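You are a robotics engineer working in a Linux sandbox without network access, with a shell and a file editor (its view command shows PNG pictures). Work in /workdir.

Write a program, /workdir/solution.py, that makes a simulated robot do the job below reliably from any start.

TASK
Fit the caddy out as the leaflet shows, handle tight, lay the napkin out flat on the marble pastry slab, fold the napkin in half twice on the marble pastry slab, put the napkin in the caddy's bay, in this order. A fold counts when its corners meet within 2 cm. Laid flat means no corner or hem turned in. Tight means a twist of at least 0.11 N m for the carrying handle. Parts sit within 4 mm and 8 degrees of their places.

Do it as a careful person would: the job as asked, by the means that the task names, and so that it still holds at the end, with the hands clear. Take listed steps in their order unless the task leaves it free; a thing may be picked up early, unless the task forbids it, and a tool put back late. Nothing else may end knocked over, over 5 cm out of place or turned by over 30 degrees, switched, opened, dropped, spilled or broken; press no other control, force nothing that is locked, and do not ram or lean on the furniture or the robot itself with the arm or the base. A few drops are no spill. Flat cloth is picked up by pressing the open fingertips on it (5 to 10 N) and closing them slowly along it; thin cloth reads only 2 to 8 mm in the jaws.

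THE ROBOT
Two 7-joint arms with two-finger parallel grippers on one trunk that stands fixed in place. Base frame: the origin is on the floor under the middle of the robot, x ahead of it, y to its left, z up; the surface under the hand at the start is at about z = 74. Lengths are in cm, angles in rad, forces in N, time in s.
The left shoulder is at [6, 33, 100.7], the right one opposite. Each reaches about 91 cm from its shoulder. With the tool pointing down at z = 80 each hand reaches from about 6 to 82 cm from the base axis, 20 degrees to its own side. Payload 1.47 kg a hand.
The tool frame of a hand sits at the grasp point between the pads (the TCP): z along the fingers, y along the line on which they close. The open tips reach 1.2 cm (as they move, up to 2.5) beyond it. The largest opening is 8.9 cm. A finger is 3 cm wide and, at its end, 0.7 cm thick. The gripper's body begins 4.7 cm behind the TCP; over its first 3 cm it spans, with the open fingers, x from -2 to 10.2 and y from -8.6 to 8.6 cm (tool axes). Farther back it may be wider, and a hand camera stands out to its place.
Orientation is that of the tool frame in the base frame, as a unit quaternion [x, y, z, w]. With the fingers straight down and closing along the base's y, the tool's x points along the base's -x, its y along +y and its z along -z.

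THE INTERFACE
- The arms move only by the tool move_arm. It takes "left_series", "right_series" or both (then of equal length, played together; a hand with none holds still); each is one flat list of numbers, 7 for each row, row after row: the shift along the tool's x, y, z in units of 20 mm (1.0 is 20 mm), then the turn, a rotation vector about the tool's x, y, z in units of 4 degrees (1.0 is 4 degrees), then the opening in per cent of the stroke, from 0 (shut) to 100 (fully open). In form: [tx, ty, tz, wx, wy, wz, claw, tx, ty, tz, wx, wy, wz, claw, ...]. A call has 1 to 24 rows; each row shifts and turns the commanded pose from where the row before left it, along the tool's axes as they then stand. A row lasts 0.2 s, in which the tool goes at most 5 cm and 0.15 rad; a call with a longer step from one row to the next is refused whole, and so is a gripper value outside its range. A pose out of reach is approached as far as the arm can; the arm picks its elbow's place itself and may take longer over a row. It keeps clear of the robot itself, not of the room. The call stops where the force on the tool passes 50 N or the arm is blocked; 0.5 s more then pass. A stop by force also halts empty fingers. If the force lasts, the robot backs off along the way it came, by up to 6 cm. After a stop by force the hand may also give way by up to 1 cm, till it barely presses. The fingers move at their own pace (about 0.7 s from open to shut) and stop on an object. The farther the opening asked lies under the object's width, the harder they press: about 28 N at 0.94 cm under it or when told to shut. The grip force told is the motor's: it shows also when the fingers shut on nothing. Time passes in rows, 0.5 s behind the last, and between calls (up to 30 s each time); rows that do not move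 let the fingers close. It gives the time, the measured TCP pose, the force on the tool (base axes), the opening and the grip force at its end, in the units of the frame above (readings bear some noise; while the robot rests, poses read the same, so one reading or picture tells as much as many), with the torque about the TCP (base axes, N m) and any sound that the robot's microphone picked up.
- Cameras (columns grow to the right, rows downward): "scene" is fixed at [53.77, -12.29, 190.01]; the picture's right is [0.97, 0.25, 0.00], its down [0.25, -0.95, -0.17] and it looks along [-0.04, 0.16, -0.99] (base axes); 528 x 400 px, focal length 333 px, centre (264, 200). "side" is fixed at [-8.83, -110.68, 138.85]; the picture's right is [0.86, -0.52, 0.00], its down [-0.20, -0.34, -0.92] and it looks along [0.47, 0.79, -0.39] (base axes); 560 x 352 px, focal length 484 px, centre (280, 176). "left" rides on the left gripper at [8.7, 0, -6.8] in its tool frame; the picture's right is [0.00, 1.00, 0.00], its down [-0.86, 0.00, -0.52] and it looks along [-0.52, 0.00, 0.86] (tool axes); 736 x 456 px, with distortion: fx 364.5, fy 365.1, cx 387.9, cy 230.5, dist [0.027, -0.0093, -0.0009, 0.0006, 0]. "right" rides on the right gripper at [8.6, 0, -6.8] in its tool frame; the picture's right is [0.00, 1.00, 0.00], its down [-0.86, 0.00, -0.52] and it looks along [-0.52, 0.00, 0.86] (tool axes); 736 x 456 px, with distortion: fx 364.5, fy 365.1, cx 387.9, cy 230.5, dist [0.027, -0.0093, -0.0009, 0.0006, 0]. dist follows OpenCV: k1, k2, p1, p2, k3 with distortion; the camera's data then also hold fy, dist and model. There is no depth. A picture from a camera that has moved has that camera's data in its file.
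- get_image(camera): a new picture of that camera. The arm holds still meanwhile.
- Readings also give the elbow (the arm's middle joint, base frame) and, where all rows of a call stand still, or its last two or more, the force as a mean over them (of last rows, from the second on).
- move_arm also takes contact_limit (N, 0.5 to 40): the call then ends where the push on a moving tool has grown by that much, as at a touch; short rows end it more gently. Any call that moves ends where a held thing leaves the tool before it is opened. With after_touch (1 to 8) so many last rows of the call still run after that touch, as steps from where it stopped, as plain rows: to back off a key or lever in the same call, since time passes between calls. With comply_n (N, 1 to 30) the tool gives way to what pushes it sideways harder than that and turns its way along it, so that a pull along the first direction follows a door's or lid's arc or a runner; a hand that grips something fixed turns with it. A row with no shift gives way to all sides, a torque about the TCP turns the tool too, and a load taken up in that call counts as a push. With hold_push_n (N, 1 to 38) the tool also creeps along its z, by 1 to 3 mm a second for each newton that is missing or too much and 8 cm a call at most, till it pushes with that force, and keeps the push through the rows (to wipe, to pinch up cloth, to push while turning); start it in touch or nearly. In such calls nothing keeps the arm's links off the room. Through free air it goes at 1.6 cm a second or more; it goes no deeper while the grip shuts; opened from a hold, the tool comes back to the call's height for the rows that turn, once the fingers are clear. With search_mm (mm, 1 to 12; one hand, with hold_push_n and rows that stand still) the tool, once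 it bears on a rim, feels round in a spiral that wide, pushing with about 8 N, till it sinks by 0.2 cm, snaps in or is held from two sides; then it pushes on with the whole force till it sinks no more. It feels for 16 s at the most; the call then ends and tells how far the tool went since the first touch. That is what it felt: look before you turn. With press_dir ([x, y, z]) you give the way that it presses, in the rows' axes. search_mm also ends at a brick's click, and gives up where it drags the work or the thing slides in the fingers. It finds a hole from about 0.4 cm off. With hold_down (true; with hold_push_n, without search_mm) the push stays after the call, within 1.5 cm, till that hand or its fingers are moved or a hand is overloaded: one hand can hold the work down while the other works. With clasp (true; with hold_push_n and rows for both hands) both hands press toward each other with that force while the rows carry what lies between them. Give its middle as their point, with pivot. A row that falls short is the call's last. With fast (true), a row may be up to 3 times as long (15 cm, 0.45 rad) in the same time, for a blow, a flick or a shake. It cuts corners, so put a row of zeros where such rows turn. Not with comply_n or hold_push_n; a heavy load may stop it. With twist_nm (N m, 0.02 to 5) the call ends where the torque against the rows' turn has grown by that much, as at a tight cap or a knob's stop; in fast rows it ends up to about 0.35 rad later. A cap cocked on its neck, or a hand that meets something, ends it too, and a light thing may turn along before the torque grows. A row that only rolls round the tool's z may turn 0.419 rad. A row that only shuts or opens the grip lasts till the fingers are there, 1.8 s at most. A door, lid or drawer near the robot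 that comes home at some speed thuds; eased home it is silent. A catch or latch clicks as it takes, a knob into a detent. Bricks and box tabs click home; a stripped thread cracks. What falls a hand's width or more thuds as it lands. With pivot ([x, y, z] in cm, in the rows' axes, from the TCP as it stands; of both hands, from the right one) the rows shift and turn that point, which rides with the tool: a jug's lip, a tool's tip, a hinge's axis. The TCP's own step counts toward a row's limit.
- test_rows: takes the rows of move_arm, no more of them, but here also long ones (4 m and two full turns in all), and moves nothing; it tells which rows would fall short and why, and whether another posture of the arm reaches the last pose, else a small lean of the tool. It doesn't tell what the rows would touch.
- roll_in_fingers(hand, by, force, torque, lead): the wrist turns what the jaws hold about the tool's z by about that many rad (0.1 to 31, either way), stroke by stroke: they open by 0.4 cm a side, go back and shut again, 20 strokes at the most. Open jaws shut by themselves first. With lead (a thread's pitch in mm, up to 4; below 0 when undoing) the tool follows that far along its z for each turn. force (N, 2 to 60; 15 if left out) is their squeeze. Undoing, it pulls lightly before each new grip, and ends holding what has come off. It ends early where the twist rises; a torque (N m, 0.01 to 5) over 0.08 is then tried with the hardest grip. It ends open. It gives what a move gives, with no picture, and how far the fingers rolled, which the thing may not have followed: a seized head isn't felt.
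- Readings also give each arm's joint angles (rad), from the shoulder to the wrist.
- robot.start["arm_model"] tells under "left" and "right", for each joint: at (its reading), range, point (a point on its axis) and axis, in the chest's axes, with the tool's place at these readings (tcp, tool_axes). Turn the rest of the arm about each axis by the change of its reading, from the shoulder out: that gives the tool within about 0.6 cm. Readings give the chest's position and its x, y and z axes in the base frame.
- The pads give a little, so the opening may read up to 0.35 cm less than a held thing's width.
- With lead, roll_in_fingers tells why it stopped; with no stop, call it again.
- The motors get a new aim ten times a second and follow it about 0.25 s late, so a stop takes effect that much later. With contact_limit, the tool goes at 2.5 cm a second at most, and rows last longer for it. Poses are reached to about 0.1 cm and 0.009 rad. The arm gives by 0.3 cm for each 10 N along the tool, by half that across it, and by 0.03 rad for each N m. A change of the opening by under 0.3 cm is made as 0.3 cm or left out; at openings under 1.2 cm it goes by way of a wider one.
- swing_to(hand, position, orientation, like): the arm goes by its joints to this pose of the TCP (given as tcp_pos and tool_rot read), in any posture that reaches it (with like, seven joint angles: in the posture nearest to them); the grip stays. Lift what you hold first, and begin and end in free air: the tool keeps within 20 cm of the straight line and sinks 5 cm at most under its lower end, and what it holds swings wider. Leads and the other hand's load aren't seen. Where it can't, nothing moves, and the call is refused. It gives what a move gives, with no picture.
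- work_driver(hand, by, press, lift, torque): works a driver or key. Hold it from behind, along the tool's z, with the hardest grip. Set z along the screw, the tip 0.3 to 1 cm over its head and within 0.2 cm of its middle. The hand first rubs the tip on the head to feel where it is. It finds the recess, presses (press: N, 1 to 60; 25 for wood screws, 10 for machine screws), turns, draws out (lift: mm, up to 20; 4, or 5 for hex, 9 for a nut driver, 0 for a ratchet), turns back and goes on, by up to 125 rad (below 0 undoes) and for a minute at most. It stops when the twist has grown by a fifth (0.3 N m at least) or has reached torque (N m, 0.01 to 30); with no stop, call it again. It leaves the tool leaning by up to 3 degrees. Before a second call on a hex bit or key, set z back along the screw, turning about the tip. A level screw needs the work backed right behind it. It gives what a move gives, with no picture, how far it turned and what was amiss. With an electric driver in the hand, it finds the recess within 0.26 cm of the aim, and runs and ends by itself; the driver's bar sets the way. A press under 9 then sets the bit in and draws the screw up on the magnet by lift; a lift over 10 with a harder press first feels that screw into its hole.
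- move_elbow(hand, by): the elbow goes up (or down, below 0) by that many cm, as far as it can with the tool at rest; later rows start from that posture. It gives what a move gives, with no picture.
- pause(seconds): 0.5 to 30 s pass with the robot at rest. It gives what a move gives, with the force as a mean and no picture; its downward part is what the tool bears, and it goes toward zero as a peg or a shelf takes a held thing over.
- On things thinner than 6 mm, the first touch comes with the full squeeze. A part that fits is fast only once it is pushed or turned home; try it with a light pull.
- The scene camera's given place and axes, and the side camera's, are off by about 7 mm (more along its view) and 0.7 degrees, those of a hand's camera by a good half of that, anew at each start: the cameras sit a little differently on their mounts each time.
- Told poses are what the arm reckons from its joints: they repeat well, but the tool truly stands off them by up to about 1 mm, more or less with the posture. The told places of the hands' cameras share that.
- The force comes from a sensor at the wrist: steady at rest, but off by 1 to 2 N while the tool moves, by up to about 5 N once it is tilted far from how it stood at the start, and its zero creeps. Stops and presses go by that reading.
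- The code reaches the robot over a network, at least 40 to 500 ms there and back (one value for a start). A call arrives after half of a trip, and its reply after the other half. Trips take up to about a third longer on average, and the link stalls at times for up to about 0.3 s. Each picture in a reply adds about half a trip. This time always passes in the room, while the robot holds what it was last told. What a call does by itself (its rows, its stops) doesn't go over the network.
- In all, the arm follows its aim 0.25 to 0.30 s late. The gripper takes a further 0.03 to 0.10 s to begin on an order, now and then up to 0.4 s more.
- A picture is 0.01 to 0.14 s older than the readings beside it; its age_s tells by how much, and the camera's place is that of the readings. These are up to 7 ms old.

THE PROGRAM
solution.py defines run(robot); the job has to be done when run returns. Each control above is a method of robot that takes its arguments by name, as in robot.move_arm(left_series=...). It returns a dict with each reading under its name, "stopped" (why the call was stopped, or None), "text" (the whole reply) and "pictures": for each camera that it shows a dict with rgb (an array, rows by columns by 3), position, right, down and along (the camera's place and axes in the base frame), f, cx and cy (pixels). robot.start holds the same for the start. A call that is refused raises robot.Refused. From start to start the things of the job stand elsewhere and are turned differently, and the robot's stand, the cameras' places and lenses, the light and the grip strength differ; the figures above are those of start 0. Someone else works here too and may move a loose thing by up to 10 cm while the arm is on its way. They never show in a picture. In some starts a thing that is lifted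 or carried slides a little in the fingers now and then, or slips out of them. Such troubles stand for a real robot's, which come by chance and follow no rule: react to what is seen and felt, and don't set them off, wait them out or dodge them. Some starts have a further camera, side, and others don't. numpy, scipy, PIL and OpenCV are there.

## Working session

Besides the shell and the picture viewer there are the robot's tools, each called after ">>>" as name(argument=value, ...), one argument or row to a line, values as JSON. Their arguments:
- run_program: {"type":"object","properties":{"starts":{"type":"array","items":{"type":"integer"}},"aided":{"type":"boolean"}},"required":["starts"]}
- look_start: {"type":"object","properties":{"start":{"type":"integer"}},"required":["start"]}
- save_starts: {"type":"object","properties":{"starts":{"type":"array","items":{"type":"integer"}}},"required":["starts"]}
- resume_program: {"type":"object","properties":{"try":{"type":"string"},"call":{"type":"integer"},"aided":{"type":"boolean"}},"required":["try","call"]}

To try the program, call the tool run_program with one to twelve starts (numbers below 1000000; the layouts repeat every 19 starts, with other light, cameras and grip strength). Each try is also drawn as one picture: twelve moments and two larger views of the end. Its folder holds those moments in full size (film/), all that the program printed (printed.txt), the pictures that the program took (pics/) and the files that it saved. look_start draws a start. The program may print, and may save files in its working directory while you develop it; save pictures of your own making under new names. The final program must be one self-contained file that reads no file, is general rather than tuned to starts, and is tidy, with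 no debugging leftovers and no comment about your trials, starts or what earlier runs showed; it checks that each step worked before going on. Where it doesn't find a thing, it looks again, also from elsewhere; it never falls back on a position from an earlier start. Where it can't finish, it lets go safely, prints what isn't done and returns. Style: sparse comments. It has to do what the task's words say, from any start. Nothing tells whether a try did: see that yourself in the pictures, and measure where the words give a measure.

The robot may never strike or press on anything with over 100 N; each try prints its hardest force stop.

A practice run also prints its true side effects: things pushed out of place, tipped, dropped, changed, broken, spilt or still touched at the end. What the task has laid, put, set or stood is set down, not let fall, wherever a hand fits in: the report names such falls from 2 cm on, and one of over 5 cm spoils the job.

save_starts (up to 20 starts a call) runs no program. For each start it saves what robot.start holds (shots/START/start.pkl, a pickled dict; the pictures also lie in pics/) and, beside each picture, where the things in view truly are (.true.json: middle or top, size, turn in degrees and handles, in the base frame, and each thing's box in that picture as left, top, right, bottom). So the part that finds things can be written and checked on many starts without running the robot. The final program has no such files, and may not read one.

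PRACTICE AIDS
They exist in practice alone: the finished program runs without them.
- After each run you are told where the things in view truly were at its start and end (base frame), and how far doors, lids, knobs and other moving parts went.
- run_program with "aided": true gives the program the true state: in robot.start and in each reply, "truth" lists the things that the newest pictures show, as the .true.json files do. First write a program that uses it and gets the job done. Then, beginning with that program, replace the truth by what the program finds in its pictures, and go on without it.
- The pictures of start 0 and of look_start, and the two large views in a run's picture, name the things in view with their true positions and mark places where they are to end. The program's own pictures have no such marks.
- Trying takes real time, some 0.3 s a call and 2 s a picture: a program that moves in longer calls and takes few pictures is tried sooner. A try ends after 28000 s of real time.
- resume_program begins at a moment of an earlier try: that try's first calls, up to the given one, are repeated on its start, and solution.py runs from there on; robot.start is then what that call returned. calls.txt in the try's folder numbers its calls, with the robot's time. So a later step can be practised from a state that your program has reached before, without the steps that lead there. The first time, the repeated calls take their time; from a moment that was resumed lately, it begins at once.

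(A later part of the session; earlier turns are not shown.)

```bash
cd /workdir && cat src/parts_see.py; cat lv.py q0.py c6.py fake.py t5.py
```

```text
# ---------------------------------------------------------------- seeing the caddy and its parts

CADDY, CADDY_TOP = (26.0, 28.4), 2.8
BAY, BAY_CENTRE, BAY_DEPTH = (24.4, 21.0), (0, -2.85), 1.2
HOLE_ROW = 11.3
HOLES = {"handle": (-0.56, 0.38), "salt shaker": (-10.08, 1.76), "pepper shaker": (-5.32, 1.76),
         "toothpick holder": (3.85, 1.48), "mustard pot": (9.35, 2.29)}


def caddy_edges(eye, holes):
    """The rims of these holes and the caddy's outline, as seen from a place in its own frame."""
    corners = at(Rect((0, 0), 0, CADDY).corners(), 0)
    sides = [(a, b) for a, b in zip(corners, np.roll(corners, -1, 0))]
    points, ways = lines(*[(a - drop, b - drop) for a, b in sides
                           for drop in [1.8 * UP * (across(b - a) @ (eye - a)[:2] < 0)]], pitch=1.5)
    for x, radius in (HOLES[name] for name in holes):
        angles = np.linspace(0, 2 * np.pi, int(12 + 12 * radius), False)
        out = at(np.stack([np.cos(angles), np.sin(angles)], 1), 0)
        points, ways = np.concatenate([points, (x, HOLE_ROW, 0) + radius * out]), np.concatenate([ways, np.cross(UP, out)])
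    return points, ways


def fit_caddy(views, guesses, table, holes, leeway=1.0):
    fits = [fit_outline(views, guess, table + CADDY_TOP, lambda eye: caddy_edges(eye, holes),
                        (leeway, 0.04 * leeway, 0.04), (12, 7, 4, 2.5)) for guess in guesses]
    return max(fits, key=lambda fit: fit[2])[::2]


def find_caddy(views, table, holes, known=None):
    """The caddy's outline; its holes tell which way round it stands."""
    grid = Grid((52, 10), (42, 62), 0.5, table + CADDY_TOP - 0.4)
    votes = sum(view.sample((2 * view.paints["walnut"] - 1) * view.clear, grid.points) for view in views)
    rect, score = fit_rectangle(grid, votes / np.maximum(sum(view.sample(view.clear, grid.points) for view in views), 1),
                                CADDY, 1.5)
    angles = rect.angle + np.pi / 2 * np.arange(4)
    if known:
        angles = angles[abs(wrap(angles - known.angle)) < 0.9]
    caddy, share = fit_caddy(views, [Rect(rect.centre, angle, CADDY) for angle in angles], table, holes)
    find_caddy.info = score, share
    return caddy if score > 0.4 and share > 0.5 else None


def paint_map(views, paint, points, blur):
    """How much these points show a paint, and whether two pictures have them in sight."""
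    seen = sum(view.sample(view.clear, points) for view in views)
    marks = sum(view.sample(cv2.blur(view.paints[paint] * view.clear, (blur, blur)), points) for view in views)
    return marks / np.maximum(seen, 2), seen > 1.5


def peaks(marks, apart, count):
    tops = np.where(marks == ndimage.maximum_filter(marks, int(apart)), marks, -1)
    return np.unravel_index(np.argsort(-tops.ravel())[:count], marks.shape)


def sideways(axis, toward):
    """Two directions square to an axis, the first as near to `toward` as can be."""
    second = unit(np.cross(axis, toward + (1e-4, 2e-4, 0)))
    return np.cross(second, axis), second


class Place:
    """Where a part is: the middle of its foot and the direction of its axis."""

    def __init__(self, foot, axis=UP, edges=0.0, colours=0.0):
        self.foot, self.axis = np.array(foot, float), unit(axis)
        self.edges, self.score = edges, 0.75 * edges + 0.25 * colours - max(0.25 - colours, 0)
        self.shown = edges > 0.4 and edges + colours / 2 > 0.55
        self.tilt = math.acos(min(self.axis[2], 1.0))

    def along(self, height):
        return self.foot + height * self.axis


class Shape:
    """A turned part: its profile as (height, radius, paint up to the next point), and the rims that show.

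    key is the (height, paint) that marks it standing, bar the (from, to, paint) that marks it lying.
    """

    def __init__(self, profile, rims, key, bar, crisp=99.0):
        self.profile = np.array([point[:2] for point in profile], float)
        self.height, self.radius = self.profile.max(0)
        self.rims, self.key, self.bar, self.crisp = rims, key, bar, crisp
        self.spots = {}
        for (z0, r0, paint), (z1, r1, _) in zip(profile, profile[1:]):
            if paint:
                inner, outer = self.spots.setdefault(paint, ([], []))
                length, upright = math.hypot(z1 - z0, r1 - r0), z1 - z0 > abs(r1 - r0)
                angles = np.linspace(-1.2, 1.2, 5) if upright else np.linspace(-np.pi, np.pi, 8, endpoint=False)
                for t in (0.15, 0.5, 0.85) if length > 1 else (0.5,):
                    z, r = z0 + t * (z1 - z0), r0 + t * (r1 - r0)
                    inner += [(z, r, a, (r0 - r1) * r, (z1 - z0) * r) for a in angles]
                    rim = max(r0, r1) if upright else self.radius_at(z0 - 0.05)
                    outer += [(z, rim + 0.5, a) for a in ((-1.57, 1.57) if upright else (-1.57, -2.4, 3.14, 2.4, 1.57))]

    def radius_at(self, z):
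        return np.interp(z, *self.profile.T, left=0, right=0)

    def hulls(self, place, grow=0.15):
        ring = np.array([ray(angle) for angle in np.arange(0, 6.3, 0.4)]) @ np.array(sideways(place.axis, UP))
        return [np.concatenate([place.along(z) + (r + grow) * ring for z, r in pair])
                for pair in zip(self.profile, self.profile[1:])]

    def likeness(self, views, feet, axes):
        """How well the pictures' colours fit the part in each of these places, up to 1."""
        sums = {paint: np.zeros((4, len(feet))) for paint in self.spots}
        for view in views:
            sight = unit(view.origin - feet - axes * self.height / 2)
            frame = np.stack([axes, *sideways(axes, sight)], 1)
            facing = (frame[:, :2] * sight[:, None]).sum(-1)
            for paint, groups in self.spots.items():
                for row, spots in zip((0, 2), groups):
                    z, r, angle, *normal = np.array(spots).T
                    pixels = view.project(feet[:, None] + np.stack([z, r * np.cos(angle), r * np.sin(angle)], 1) @ frame)
                    weight = pixel_values(view.clear, pixels)
                    if normal:
                        weight = weight * np.maximum(facing @ [normal[0], normal[1] * np.cos(angle)], 0) ** 2
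                    sums[paint][row] += (weight * pixel_values(view.paints[paint], pixels)).sum(1)
                    sums[paint][row + 1] += weight.sum(1)
        marks = [(inside + 0.1) / (seen + 0.4) - 0.7 * (paint != "cream") * (outside + 1.5) / (around + 2)
                 for paint, (inside, seen, outside, around) in sums.items()]
        return (np.mean(marks, 0) + np.min(marks, 0)) / 2

    def refine(self, views, place, spread, reaches=(12, 8, 5, 3), sunk=-1.0):
        """The place fitted to the part's edges; spread is the leeway (level, upward, tilt), sunk the hidden length."""
        middle, tilts = place.along(self.height / 2), np.array(sideways(place.axis, UP))

        def moved(shift):
            axis = unit(place.axis + shift[3:] @ tilts)
            return middle + shift[:3] - axis * self.height / 2, axis

        def curves(view, shift):
            foot, axis = moved(shift)
            frame = np.array([axis, *sideways(axis, view.origin - foot)])
            eye = frame @ (view.origin - foot)
            rings = {(z, r) for z, r in self.profile if z <= self.crisp} | set(self.rims)
            spots = [(z, r, a, 0, (z, r) in self.rims) for z, r in sorted(rings)
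                     for a in np.linspace(-np.pi, np.pi, int(16 * r), False)]
            for (z0, r0), (z1, r1) in zip(self.profile, self.profile[1:]):
                if r0 == r1 and eye[1] > 0.3 * abs(eye[0]):
                    spots += [(z, r0, side * math.acos(min(r0 / eye[1], 1)), 1, 0)
                              for z in np.arange(z0 + 0.25, z1 - 0.2, 0.5) for side in (-1, 1)]
            z, r, angle, straight, inner = np.array(spots).T
            local = np.stack([z, r * np.cos(angle), r * np.sin(angle)], 1)
            rays = local[:, None] + unit(eye - local)[:, None] * np.outer((1, -1), np.geomspace(0.1, 11, 30)).reshape(-1, 1)
            free = np.hypot(rays[..., 1], rays[..., 2]) > self.radius_at(rays[..., 0]) - 0.015
            shown = free[:, :30].all(1) & (free[:, 30:].all(1) | (inner > 0)) & (z > sunk)
            ways = np.stack([straight, (straight - 1) * np.sin(angle), (1 - straight) * np.cos(angle)], 1)

            def points(shift):
                foot, axis = moved(shift)
                return foot + local[shown] @ np.array([axis, *sideways(axis, frame[1])])

            return points, ways[shown] @ frame

        level, upward, tilt = spread
        shift, share = fit_edges(views, curves, (level, level, upward, tilt * max(place.axis[2], 0.4), tilt), reaches)
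        foot, axis = moved(shift)
        return Place(foot, axis, share, self.likeness(views, foot[None], axis[None])[0])

    def settle(self, views, place, spread, ways, sunk=-1.0):
        """The best of the fits that begin at a place and a step to each side of it."""
        steps = lattice(*[(0, -1, 1)] * len(ways))
        fits = [self.refine(views, Place(place.foot + step @ ways, place.axis), spread, (8, 5, 3), sunk) for step in steps]
        return max(fits, key=lambda fit: fit.edges - 0.05 * norm(fit.foot - place.foot))

    def nearby(self, views, place):
        for span in (0.6, 0.1):
            steps = at(lattice(*[np.linspace(-span, span, 13)] * 2), 0)
            feet = place.foot + steps
            marks = self.likeness(views, feet, np.tile(place.axis, (len(feet), 1)))
            place = Place(feet[np.argmax(marks - 0.01 * np.linalg.norm(steps, axis=1))], place.axis)
        return place

    def standing(self, views, grid, allowed, floor, tilt):
        """Likely places of the part on a floor, upright or at a tilt."""
        height, paint = self.key
        z = floor + height * math.cos(tilt) + 0.3 * self.radius * math.sin(tilt)
        mark, seen = paint_map(views, paint, at(grid.xy, z), 9)
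        mark = (mark - 0.8 * cv2.blur(mark, (int(7 / grid.step),) * 2)) * allowed * seen
        cells = peaks(mark, 2.5 / grid.step, 12 if tilt else 40)
        points = at(grid.xy[cells][:, None] + lattice(*[(-0.5, 0, 0.5)] * 2), z).reshape(-1, 3)
        angles = np.linspace(0, 2 * np.pi, 1 + int(20 * math.sin(tilt)), False)
        axes = np.tile([at(math.sin(tilt) * ray(angle), math.cos(tilt)) for angle in angles], (len(points), 1))
        feet = np.repeat(points, len(angles), 0) - height * axes
        marks = self.likeness(views, feet, axes) + 0.4 * np.repeat(mark[cells], 9 * len(angles))
        for _ in range(2 if tilt else 3):
            best = np.argmax(marks)
            marks[np.linalg.norm(feet - feet[best], axis=1) < 2.5] = -1
            yield self.refine(views, self.nearby(views, Place(feet[best], axes[best])),
                              (1.0, 0.5, 0.2 if tilt else 0.002), (7, 5, 3.5, 2.5))

    def lying(self, views, grid, allowed, floor):
        """Likely places of the part on its side."""
        start, end, paint = self.bar
        middle, z = (start + end) / 2, floor + self.radius
        mark, seen = paint_map(views, paint, at(grid.xy, z), 1)
        window, angles, marks = Grid((0, 0), 5, grid.step, 0), np.arange(0, np.pi, 0.1), []
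        for angle in angles:
            depth = Rect((0, 0), angle, (end - start, 2 * self.radius_at(middle))).margin(window.xy)
            inner, outer = depth > 0, abs(depth + 0.6) < 0.45
            marks.append(cv2.filter2D(mark, -1, inner / inner.sum() - outer / outer.sum()) * allowed * seen)
        cells = peaks(np.max(marks, 0), 3 / grid.step, 2)
        for xy, angle in zip(grid.xy[cells], angles[np.argmax(marks, 0)[cells]]):
            for axis, shift in itertools.product((at(ray(angle), 0), at(-ray(angle), 0)), (-0.5, 0, 0.5)):
                yield self.refine(views, Place(at(xy, z) + (shift - middle) * axis, axis), (1.0, 0.5, 0.2), (10, 7, 5, 3.5, 2.5))

    def search(self, views, grid, allowed, floors, upright):
        """The part's likeliest place within a map."""
        found = []
        for floor in floors:
            found += self.standing(views, grid, allowed, floor, 0)
            if not upright:
                found += self.lying(views, grid, allowed, floor)
            if not upright and self.height < 2.5 * self.radius:
                found += self.standing(views, grid, allowed, floor, 0.5)
        return max(found, key=lambda place: place.score - 0.04 * (place.tilt > 0.02))


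def shaker(paint, bar):
    return Shape([(0.06, 1.685, paint), (5.2, 1.685, None), (5.33, 1.49, "silver"), (6.24, 1.49, "silver"), (6.6, 0, None)],
                 [(5.33, 1.49), (6.24, 1.49)], (6.2, "silver"), bar)


SHAPES = {
    "handle": Shape([(0, 0.3, None), (0.8, 0.3, None), (0.801, 0.78, None), (1.08, 0.78, None), (1.3, 0.5, None),
                     (7.7, 0.5, None), (7.701, 0.9, None), (8.15, 1.285, "walnut"), (10.13, 1.285, "walnut"), (10.6, 0.9, "walnut"),
                     (10.601, 0, None)], [], (9.4, "walnut"), (0.2, 7.7, "silver")),
    "salt shaker": shaker("cream", (0, 6.2, "silver")),
    "pepper shaker": shaker("black", (0, 5.2, "black")),
    "toothpick holder": Shape([(0.05, 1.37, "green"), (4.53, 1.37, None), (4.531, 1.0, None), (6.0, 0.95, "dark"),
                               (6.2, 0, None)], [(4.53, 1.14)], (5.2, "dark"), (0, 4.5, "green"), 4.53),
    "mustard pot": Shape([(0.03, 2.19, "yellow"), (4.18, 2.19, "yellow"), (4.19, 1.87, "dark"), (4.2, 0, None)],
                         [(4.19, 1.87)], (3.8, "dark"), (0, 4.2, "yellow"), 4.18),
    "lid": Shape([(0, 1.8, None), (0.62, 1.8, None), (0.621, 2.2, None), (0.8, 2.2, "yellow"), (1.15, 0.7, None),
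                  (2.45, 0.7, None), (2.69, 0.52, None), (2.7, 0, None)], [(2.45, 0.7)], (1.0, "yellow"), (0, 1.2, "yellow"))}
import sys,pickle,glob,cv2,numpy as np
sys.path.insert(0,'/workdir/src')
from mont import mont
def load(f,ns,mount=None):
    d=pickle.load(open(f,'rb')); p=d['picture']; p['rgb']=cv2.imdecode(p['rgb'],1)
    m=d['mount'] if mount is None else mount; v=ns['View'](p,*d['args'],mount=m[:6] if d['args'] and m is not None else None,white=d.get('white')); v.truth={o['name']:o for o in d['truth'] or []}; v.time=d['time']; v.file=f; v.table=d['table']
    return v
def lib(*names):
    ns={}
    for n in names: exec(compile(open(f'/workdir/src/{n}.py').read(),n,'exec'),ns)
    return ns
def top(im): return np.ascontiguousarray(im[::-1,::-1,::-1] if im.ndim==3 else im[::-1,::-1])
def draw_cloth(c,v=None,crop=26,tips=True):
    im=c.rgb.copy(); im[~c.seen]//=2; g=c.grid
    P=lambda xy:tuple(int(round(t)) for t in g.cell(xy)[::-1])
    for p in c.outline: im[P(p)[1],P(p)[0]]=(255,255,0)
    for ce,a in c.checks: cv2.circle(im,P(ce),3,(255,255,255),-1)
    for h in c.hems: cv2.line(im,P(h.ends[0]),P(h.ends[1]),(255,0,255),2); cv2.circle(im,P(h.ends[0]),5,(0,0,255),[1,2,-1][int(2*h.corner[0])]); cv2.circle(im,P(h.ends[1]),5,(0,0,255),[1,2,-1][int(2*h.corner[1])])
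    if v is not None and 'napkin' in v.truth:
        for q in v.truth['napkin']['own_corners']: cv2.circle(im,P(q),3,(255,0,0),-1)
    x,y=P(c.centre); n=int(crop/g.step); im=cv2.copyMakeBorder(im,n,n,n,n,0)[y:y+2*n,x:x+2*n]
    im=top(im)
    if tips:
        for sc,p,o in c.tips()[:3]:
            q=P(p); q=(n-(q[0]-x),n-(q[1]-y)); cv2.putText(im,'%.1f'%sc,q,0,0.5,(255,0,0),2); cv2.circle(im,q,2,(255,0,0),-1)
    return im
from lv import *
import re,os
ns=lib('core','survey','room','parts_see'); globals().update(ns)
NAMES={'handle':'carrying handle','lid':'mustard pot lid'}
S8=[0,1,2,4,6,7,9,10,14,15,16,18]
def events(run='008',starts=S8):
    for s in starts:
        d=f'runs/{run}_start{s}'
        for l in open(d+'/log.txt'):
            m=re.match(r'\[\S+\] (close|held|seated|found) (\d+) ([a-z ]+?) \[',l)
            if m: yield s,m[1],m[3],f'{d}/view_{int(m[2]):03d}_left.pkl'
def true_place(v,n):
    o=v.truth.get(NAMES.get(n,n))
    if o is None: return None,None
    return Place(np.array(o['centre'])-UP*SHAPES[n].height/2),o
def crop(v,c,R,k):
    c=np.round(c).astype(int)
    im=cv2.copyMakeBorder(v.rgb,400,400,400,400,0)[max(0,c[1]+400-R):c[1]+400+R,max(0,c[0]+400-R):c[0]+400+R]
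    if im.shape[:2]!=(2*R,2*R): im=np.zeros((2*R,2*R,3),np.uint8)
    return cv2.resize(im,None,fx=k,fy=k,interpolation=cv2.INTER_CUBIC),c-R
def rings(v,p,rs,im,k,off,col=(255,0,255),n=40):
    e=np.array(sideways(p.axis,v.origin-p.foot))
    for z,r in rs:
        for a in np.linspace(0,6.28,n):
            q=(v.project(p.along(z)+r*ray(a)@e)-off+0.5)*k-0.5; cv2.circle(im,(int(round(q[0])),int(round(q[1]))),0,col,-1)
from lv import *
import re
ns=lib('core','survey','cloth_see'); globals().update(ns)
ims=[];lab=[]
for s in map(int,sys.argv[1:]):
    txt=open(f'runs/007_start{s}/log.txt').read()
    L=re.findall(r'LOOK (\d+) open ([\d.]+).*?(?:\n.*? lay (\d)|\Z)',txt,re.S)[:6]
    for k,o,n in L:
        v=load(f'runs/007_start{s}/view_{int(k):03d}_right.pkl',ns); c=Cloth(v,v.truth['napkin']['centre'],74.2)
        ims.append(cv2.resize(draw_cloth(c,v,tips=False),None,fx=0.72,fy=0.72,interpolation=cv2.INTER_AREA)); lab.append(f'{s}: {o} n{n}')
    for _ in range(6-len(L)): ims.append(ims[-1]*0); lab.append('')
mont(ims,6,'/tmp/a.png',lab)
"""Kinematics-only stand-in for the robot, to catch plain bugs; pictures come from a callback."""
import numpy as np, pickle
from scipy.spatial.transform import Rotation as R
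class Fake:
    class Refused(Exception): pass
    def __init__(s,start):
        s.start=start; s.st={k:v for k,v in start.items() if k!='pictures'}; s.t=0
    def out(s): return dict(s.st,stopped=None,text='',time_s=s.t)
    def move_arm(s,**k):
        for h in ('left','right'):
            if h+'_series' in k:
                rows=np.reshape(k[h+'_series'],(-1,7)); assert 1<=len(rows)<=24
                p=np.array(s.st[h+'_tcp_pos'],float); r=R.from_quat(s.st[h+'_tool_rot'])
                for w in rows:
                    assert np.linalg.norm(w[:3])*2<=5 and np.radians(np.linalg.norm(w[3:6])*4)<=0.15,w
                    p=p+r.apply(w[:3]*2); r=r*R.from_rotvec(np.radians(w[3:6]*4))
                s.st[h+'_tcp_pos']=p; s.st[h+'_tool_rot']=r.as_quat(); s.st[h+'_gripper_width']=max(rows[-1,6]*0.089,getattr(s,'thick',0.2))
                x=r.as_matrix()[:,0]; sh=np.array([6,33 if h=='left' else -33]); a=np.arctan2(x[1],x[0])-np.arctan2(p[1]-sh[1],p[0]-sh[0])
                s.st[h+'_joint angles']=[0]*6+[(a+np.pi)%(2*np.pi)-np.pi]
        s.t+=0.2*len(rows)+0.8; return s.out()
    def pause(s,seconds): s.t+=seconds; return s.out()
    def roll_in_fingers(s,**k): return dict(s.out(),text='tight')
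    def get_image(s,camera): return dict(pictures={camera:s.start['pictures'][camera]})
import sys,os,time; from tr import *; from fake import Fake
src=open('solution.py').read(); os.chdir('/tmp'); ns={}; exec(compile(src,'solution.py','exec'),ns); globals().update(ns); os.chdir('/workdir')
TN={'handle':'carrying handle','lid':'mustard pot lid'}
for i in map(int,sys.argv[1:]):
    T=truth(i); rob=Fake(start(i)); rig=Rig(rob); room=Room(rig); ns['LOG']=open(os.devnull,'w'); slab=Rect(T['marble pastry slab']['top'],0,SLAB)
    L=T.get('caddy leaflet')
    if L:
        for level in range(1,5): room.add(f"leaflet {level}", Rect(L['centre'], np.radians(L['yaw']+90), (LEAFLET[0] * (1.25 - level / 4), LEAFLET[1])), 74+ LEAFLET_HEIGHT * level / 4, 0.3)
    rig.move([{h:rig.parked(h) for h in HANDS}])
    f=Fitter.__new__(Fitter); f.rig,f.room,f.slab,f.hand,f.places,f.seated,f.top=rig,room,slab,'left',{},set(),76.8; c=T['table caddy']; f.note_caddy(Rect(c['centre'],np.radians(c['yaw']),CADDY))
    for n,sh in SHAPES.items():
        o=T.get(TN.get(n,n))
        if o is None: continue
        t=np.radians(o['tilt']); ax=np.array([0,np.sin(t),np.cos(t)]) if i!=18 else np.array([np.sin(t),0,np.cos(t)]); f.note(n,Place(np.array(o['centre'])-ax*sh.height/2,ax))
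    out=[]; t0=time.time()
    for n in list(f.places):
        p=f.places[n]; rob.thick=0
        try: pose,op=f.grasp(n,p)
        except Failed as e: out.append(str(e)); continue
        gm=room.margins('left',pose[0][None],pose[1][None],finger_shape(op),[n])[0]
        room.reach('left',(pose[0]+6*UP,pose[1]),grip=percent(op)); rob.thick=GRASPS[n][1]; rig.go('left',(*pose,0)); held=f.held(p); _,m,q=f.setting(n,held,f.seat(n).foot,f.top)
        tr=[]; _go=rig.go; rig.go=lambda h,*w,**k:(tr.extend(w),_go(h,*w,**k))[1]
        f.carry(n,held,(q[0]+3.7*UP,q[1])); rig.go=_go; rig.go('left',q); f.seated.add(n); f.note(n,f.seat(n)); rig.go('left',(q[0]+6*UP,))
        out.append('%s l%.0f g%.1f o%.1f m%.1f up%.0f'%(n[:3],np.degrees(norm(split(pose[1])[0])),gm,op-GRASPS[n][1],m,tr[0][0][2]-pose[0][2]))
    print(i,' | '.join(out),'cpu%.1f'%(time.time()-t0))
```

```bash
cd /workdir && ls runs | tr '\n' ' '; echo; for d in runs/007_start*; do [ -d $d ] && { echo $d; grep -E "LOOK| lay|release" $d/log.txt | cut -c1-150 | head -0; }; done; cat c7.py; cat ed.py mont.py; grep -c . solution.py
```

```text
002_start1 003_start20 004_start10 004_start12 004_start2 004_start3 004_start4 004_start6 005_start0 005_start1 005_start12 005_start14 005_start17 005_start18 005_start3 005_start4 005_start5 005_start6 005_start7 005_start9 006_start3 007_start0 007_start10 007_start11 007_start13 007_start15 007_start16 007_start17 007_start2 007_start3 007_start5 007_start8 007_start9 008_start0 008_start1 008_start10 008_start14 008_start15 008_start16 008_start18 008_start2 008_start4 008_start6 008_start7 008_start9 009_start106 009_start126 009_start146 009_start169 009_start205 009_start25 009_start26 009_start306 009_start37 009_start41 009_start62 009_start84 010_start0 010_start1 011_start22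 011_start24 011_start32 011_start36 011_start44 011_start45 011_start56 011_start63 
runs/007_start0
runs/007_start10
runs/007_start11
runs/007_start13
runs/007_start15
runs/007_start16
runs/007_start17
runs/007_start2
runs/007_start3
runs/007_start5
runs/007_start8
runs/007_start9
from lv import *
import re
ns=lib('core','survey','cloth_see'); globals().update(ns)
ims=[]
for s,i in ((8,5),(10,2),(9,2)):
    txt=open(f'runs/007_start{s}/log.txt').read(); k=int(re.findall(r'LOOK (\d+)',txt)[i])
    v=load(f'runs/007_start{s}/view_{k:03d}_right.pkl',ns); c=Cloth(v,v.truth['napkin']['centre'],74.2); print(v.truth['napkin'])
    sl=np.s_[156:516,156:516]; rgb=cv2.GaussianBlur(c.rgb.astype(np.float32),(0,0),0.8)+4
    ring=ndimage.binary_dilation(c.mask,iterations=24)&~ndimage.binary_dilation(c.mask,iterations=10)
    w=np.log(rgb[...,0]/rgb[...,2]); w-=np.median(w[ring]); w2=np.log(rgb[...,1]/rgb[...,2]); w2-=np.median(w2[ring])
    for im in (c.rgb[sl][...,::-1],np.clip(w*400+100,0,255).astype(np.uint8)[sl],np.clip(w2*600+60,0,255).astype(np.uint8)[sl]): ims.append(cv2.resize(im,None,fx=1.6,fy=1.6))
mont(ims,3,'/tmp/a.png')
def sub(f,a,b,n=1):
    f='/workdir/src/'+f+'.py'; s=open(f).read(); assert s.count(a)>=1,(f,a); open(f,'w').write(s.replace(a,b,n))
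def between(f,a,b,new):
    f='/workdir/src/'+f+'.py'; s=open(f).read(); i=s.index(a); j=s.index(b,i) if b else len(s); open(f,'w').write(s[:i]+new+s[j:])
import sys,cv2,numpy as np
def mont(ims,cols,out,labels=None,scale=1):
    h=max(i.shape[0] for i in ims); w=max(i.shape[1] for i in ims)
    rows=(len(ims)+cols-1)//cols
    M=np.zeros((rows*h,cols*w,3),np.uint8)
    for k,i in enumerate(ims):
        if i.ndim==2: i=cv2.cvtColor(i,cv2.COLOR_GRAY2BGR)
        r,c=divmod(k,cols); M[r*h:r*h+i.shape[0],c*w:c*w+i.shape[1]]=i
        if labels: cv2.putText(M,str(labels[k]),(c*w+4,r*h+18),0,0.6,(0,255,255),2)
    if scale!=1: M=cv2.resize(M,None,fx=scale,fy=scale,interpolation=cv2.INTER_AREA if scale<1 else cv2.INTER_CUBIC)
    cv2.imwrite(out,M)
if __name__=='__main__':
    out=sys.argv[1]; cols=int(sys.argv[2]); sc=float(sys.argv[3]); fs=sys.argv[4:]
    mont([cv2.imread(f) for f in fs],cols,out,[f.split('/')[-1][:-4] if len(fs)>1 else '' for f in fs],sc)
1156
```

```bash
cd /workdir && python c6.py 0 2 3 5 8 9 && cp /tmp/a.png /tmp/a1.png && python c6.py 10 11 13 15 16 17 && cp /tmp/a.png /tmp/a2.png; for s in 0 2 3 5 8 9 10 11 13 15 16 17; do echo $s $(grep -oE "release [A-D]" runs/007_start$s/log.txt | cut -c9); done
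```

```text
0 B B B B
2 B B B B B
3 B B B B
5 B B B B B
8 B B D D
9 B B B B D
10 B
11 B B
13 B B C B
15 B C A A D
16 B C C C
17 B B B B
```

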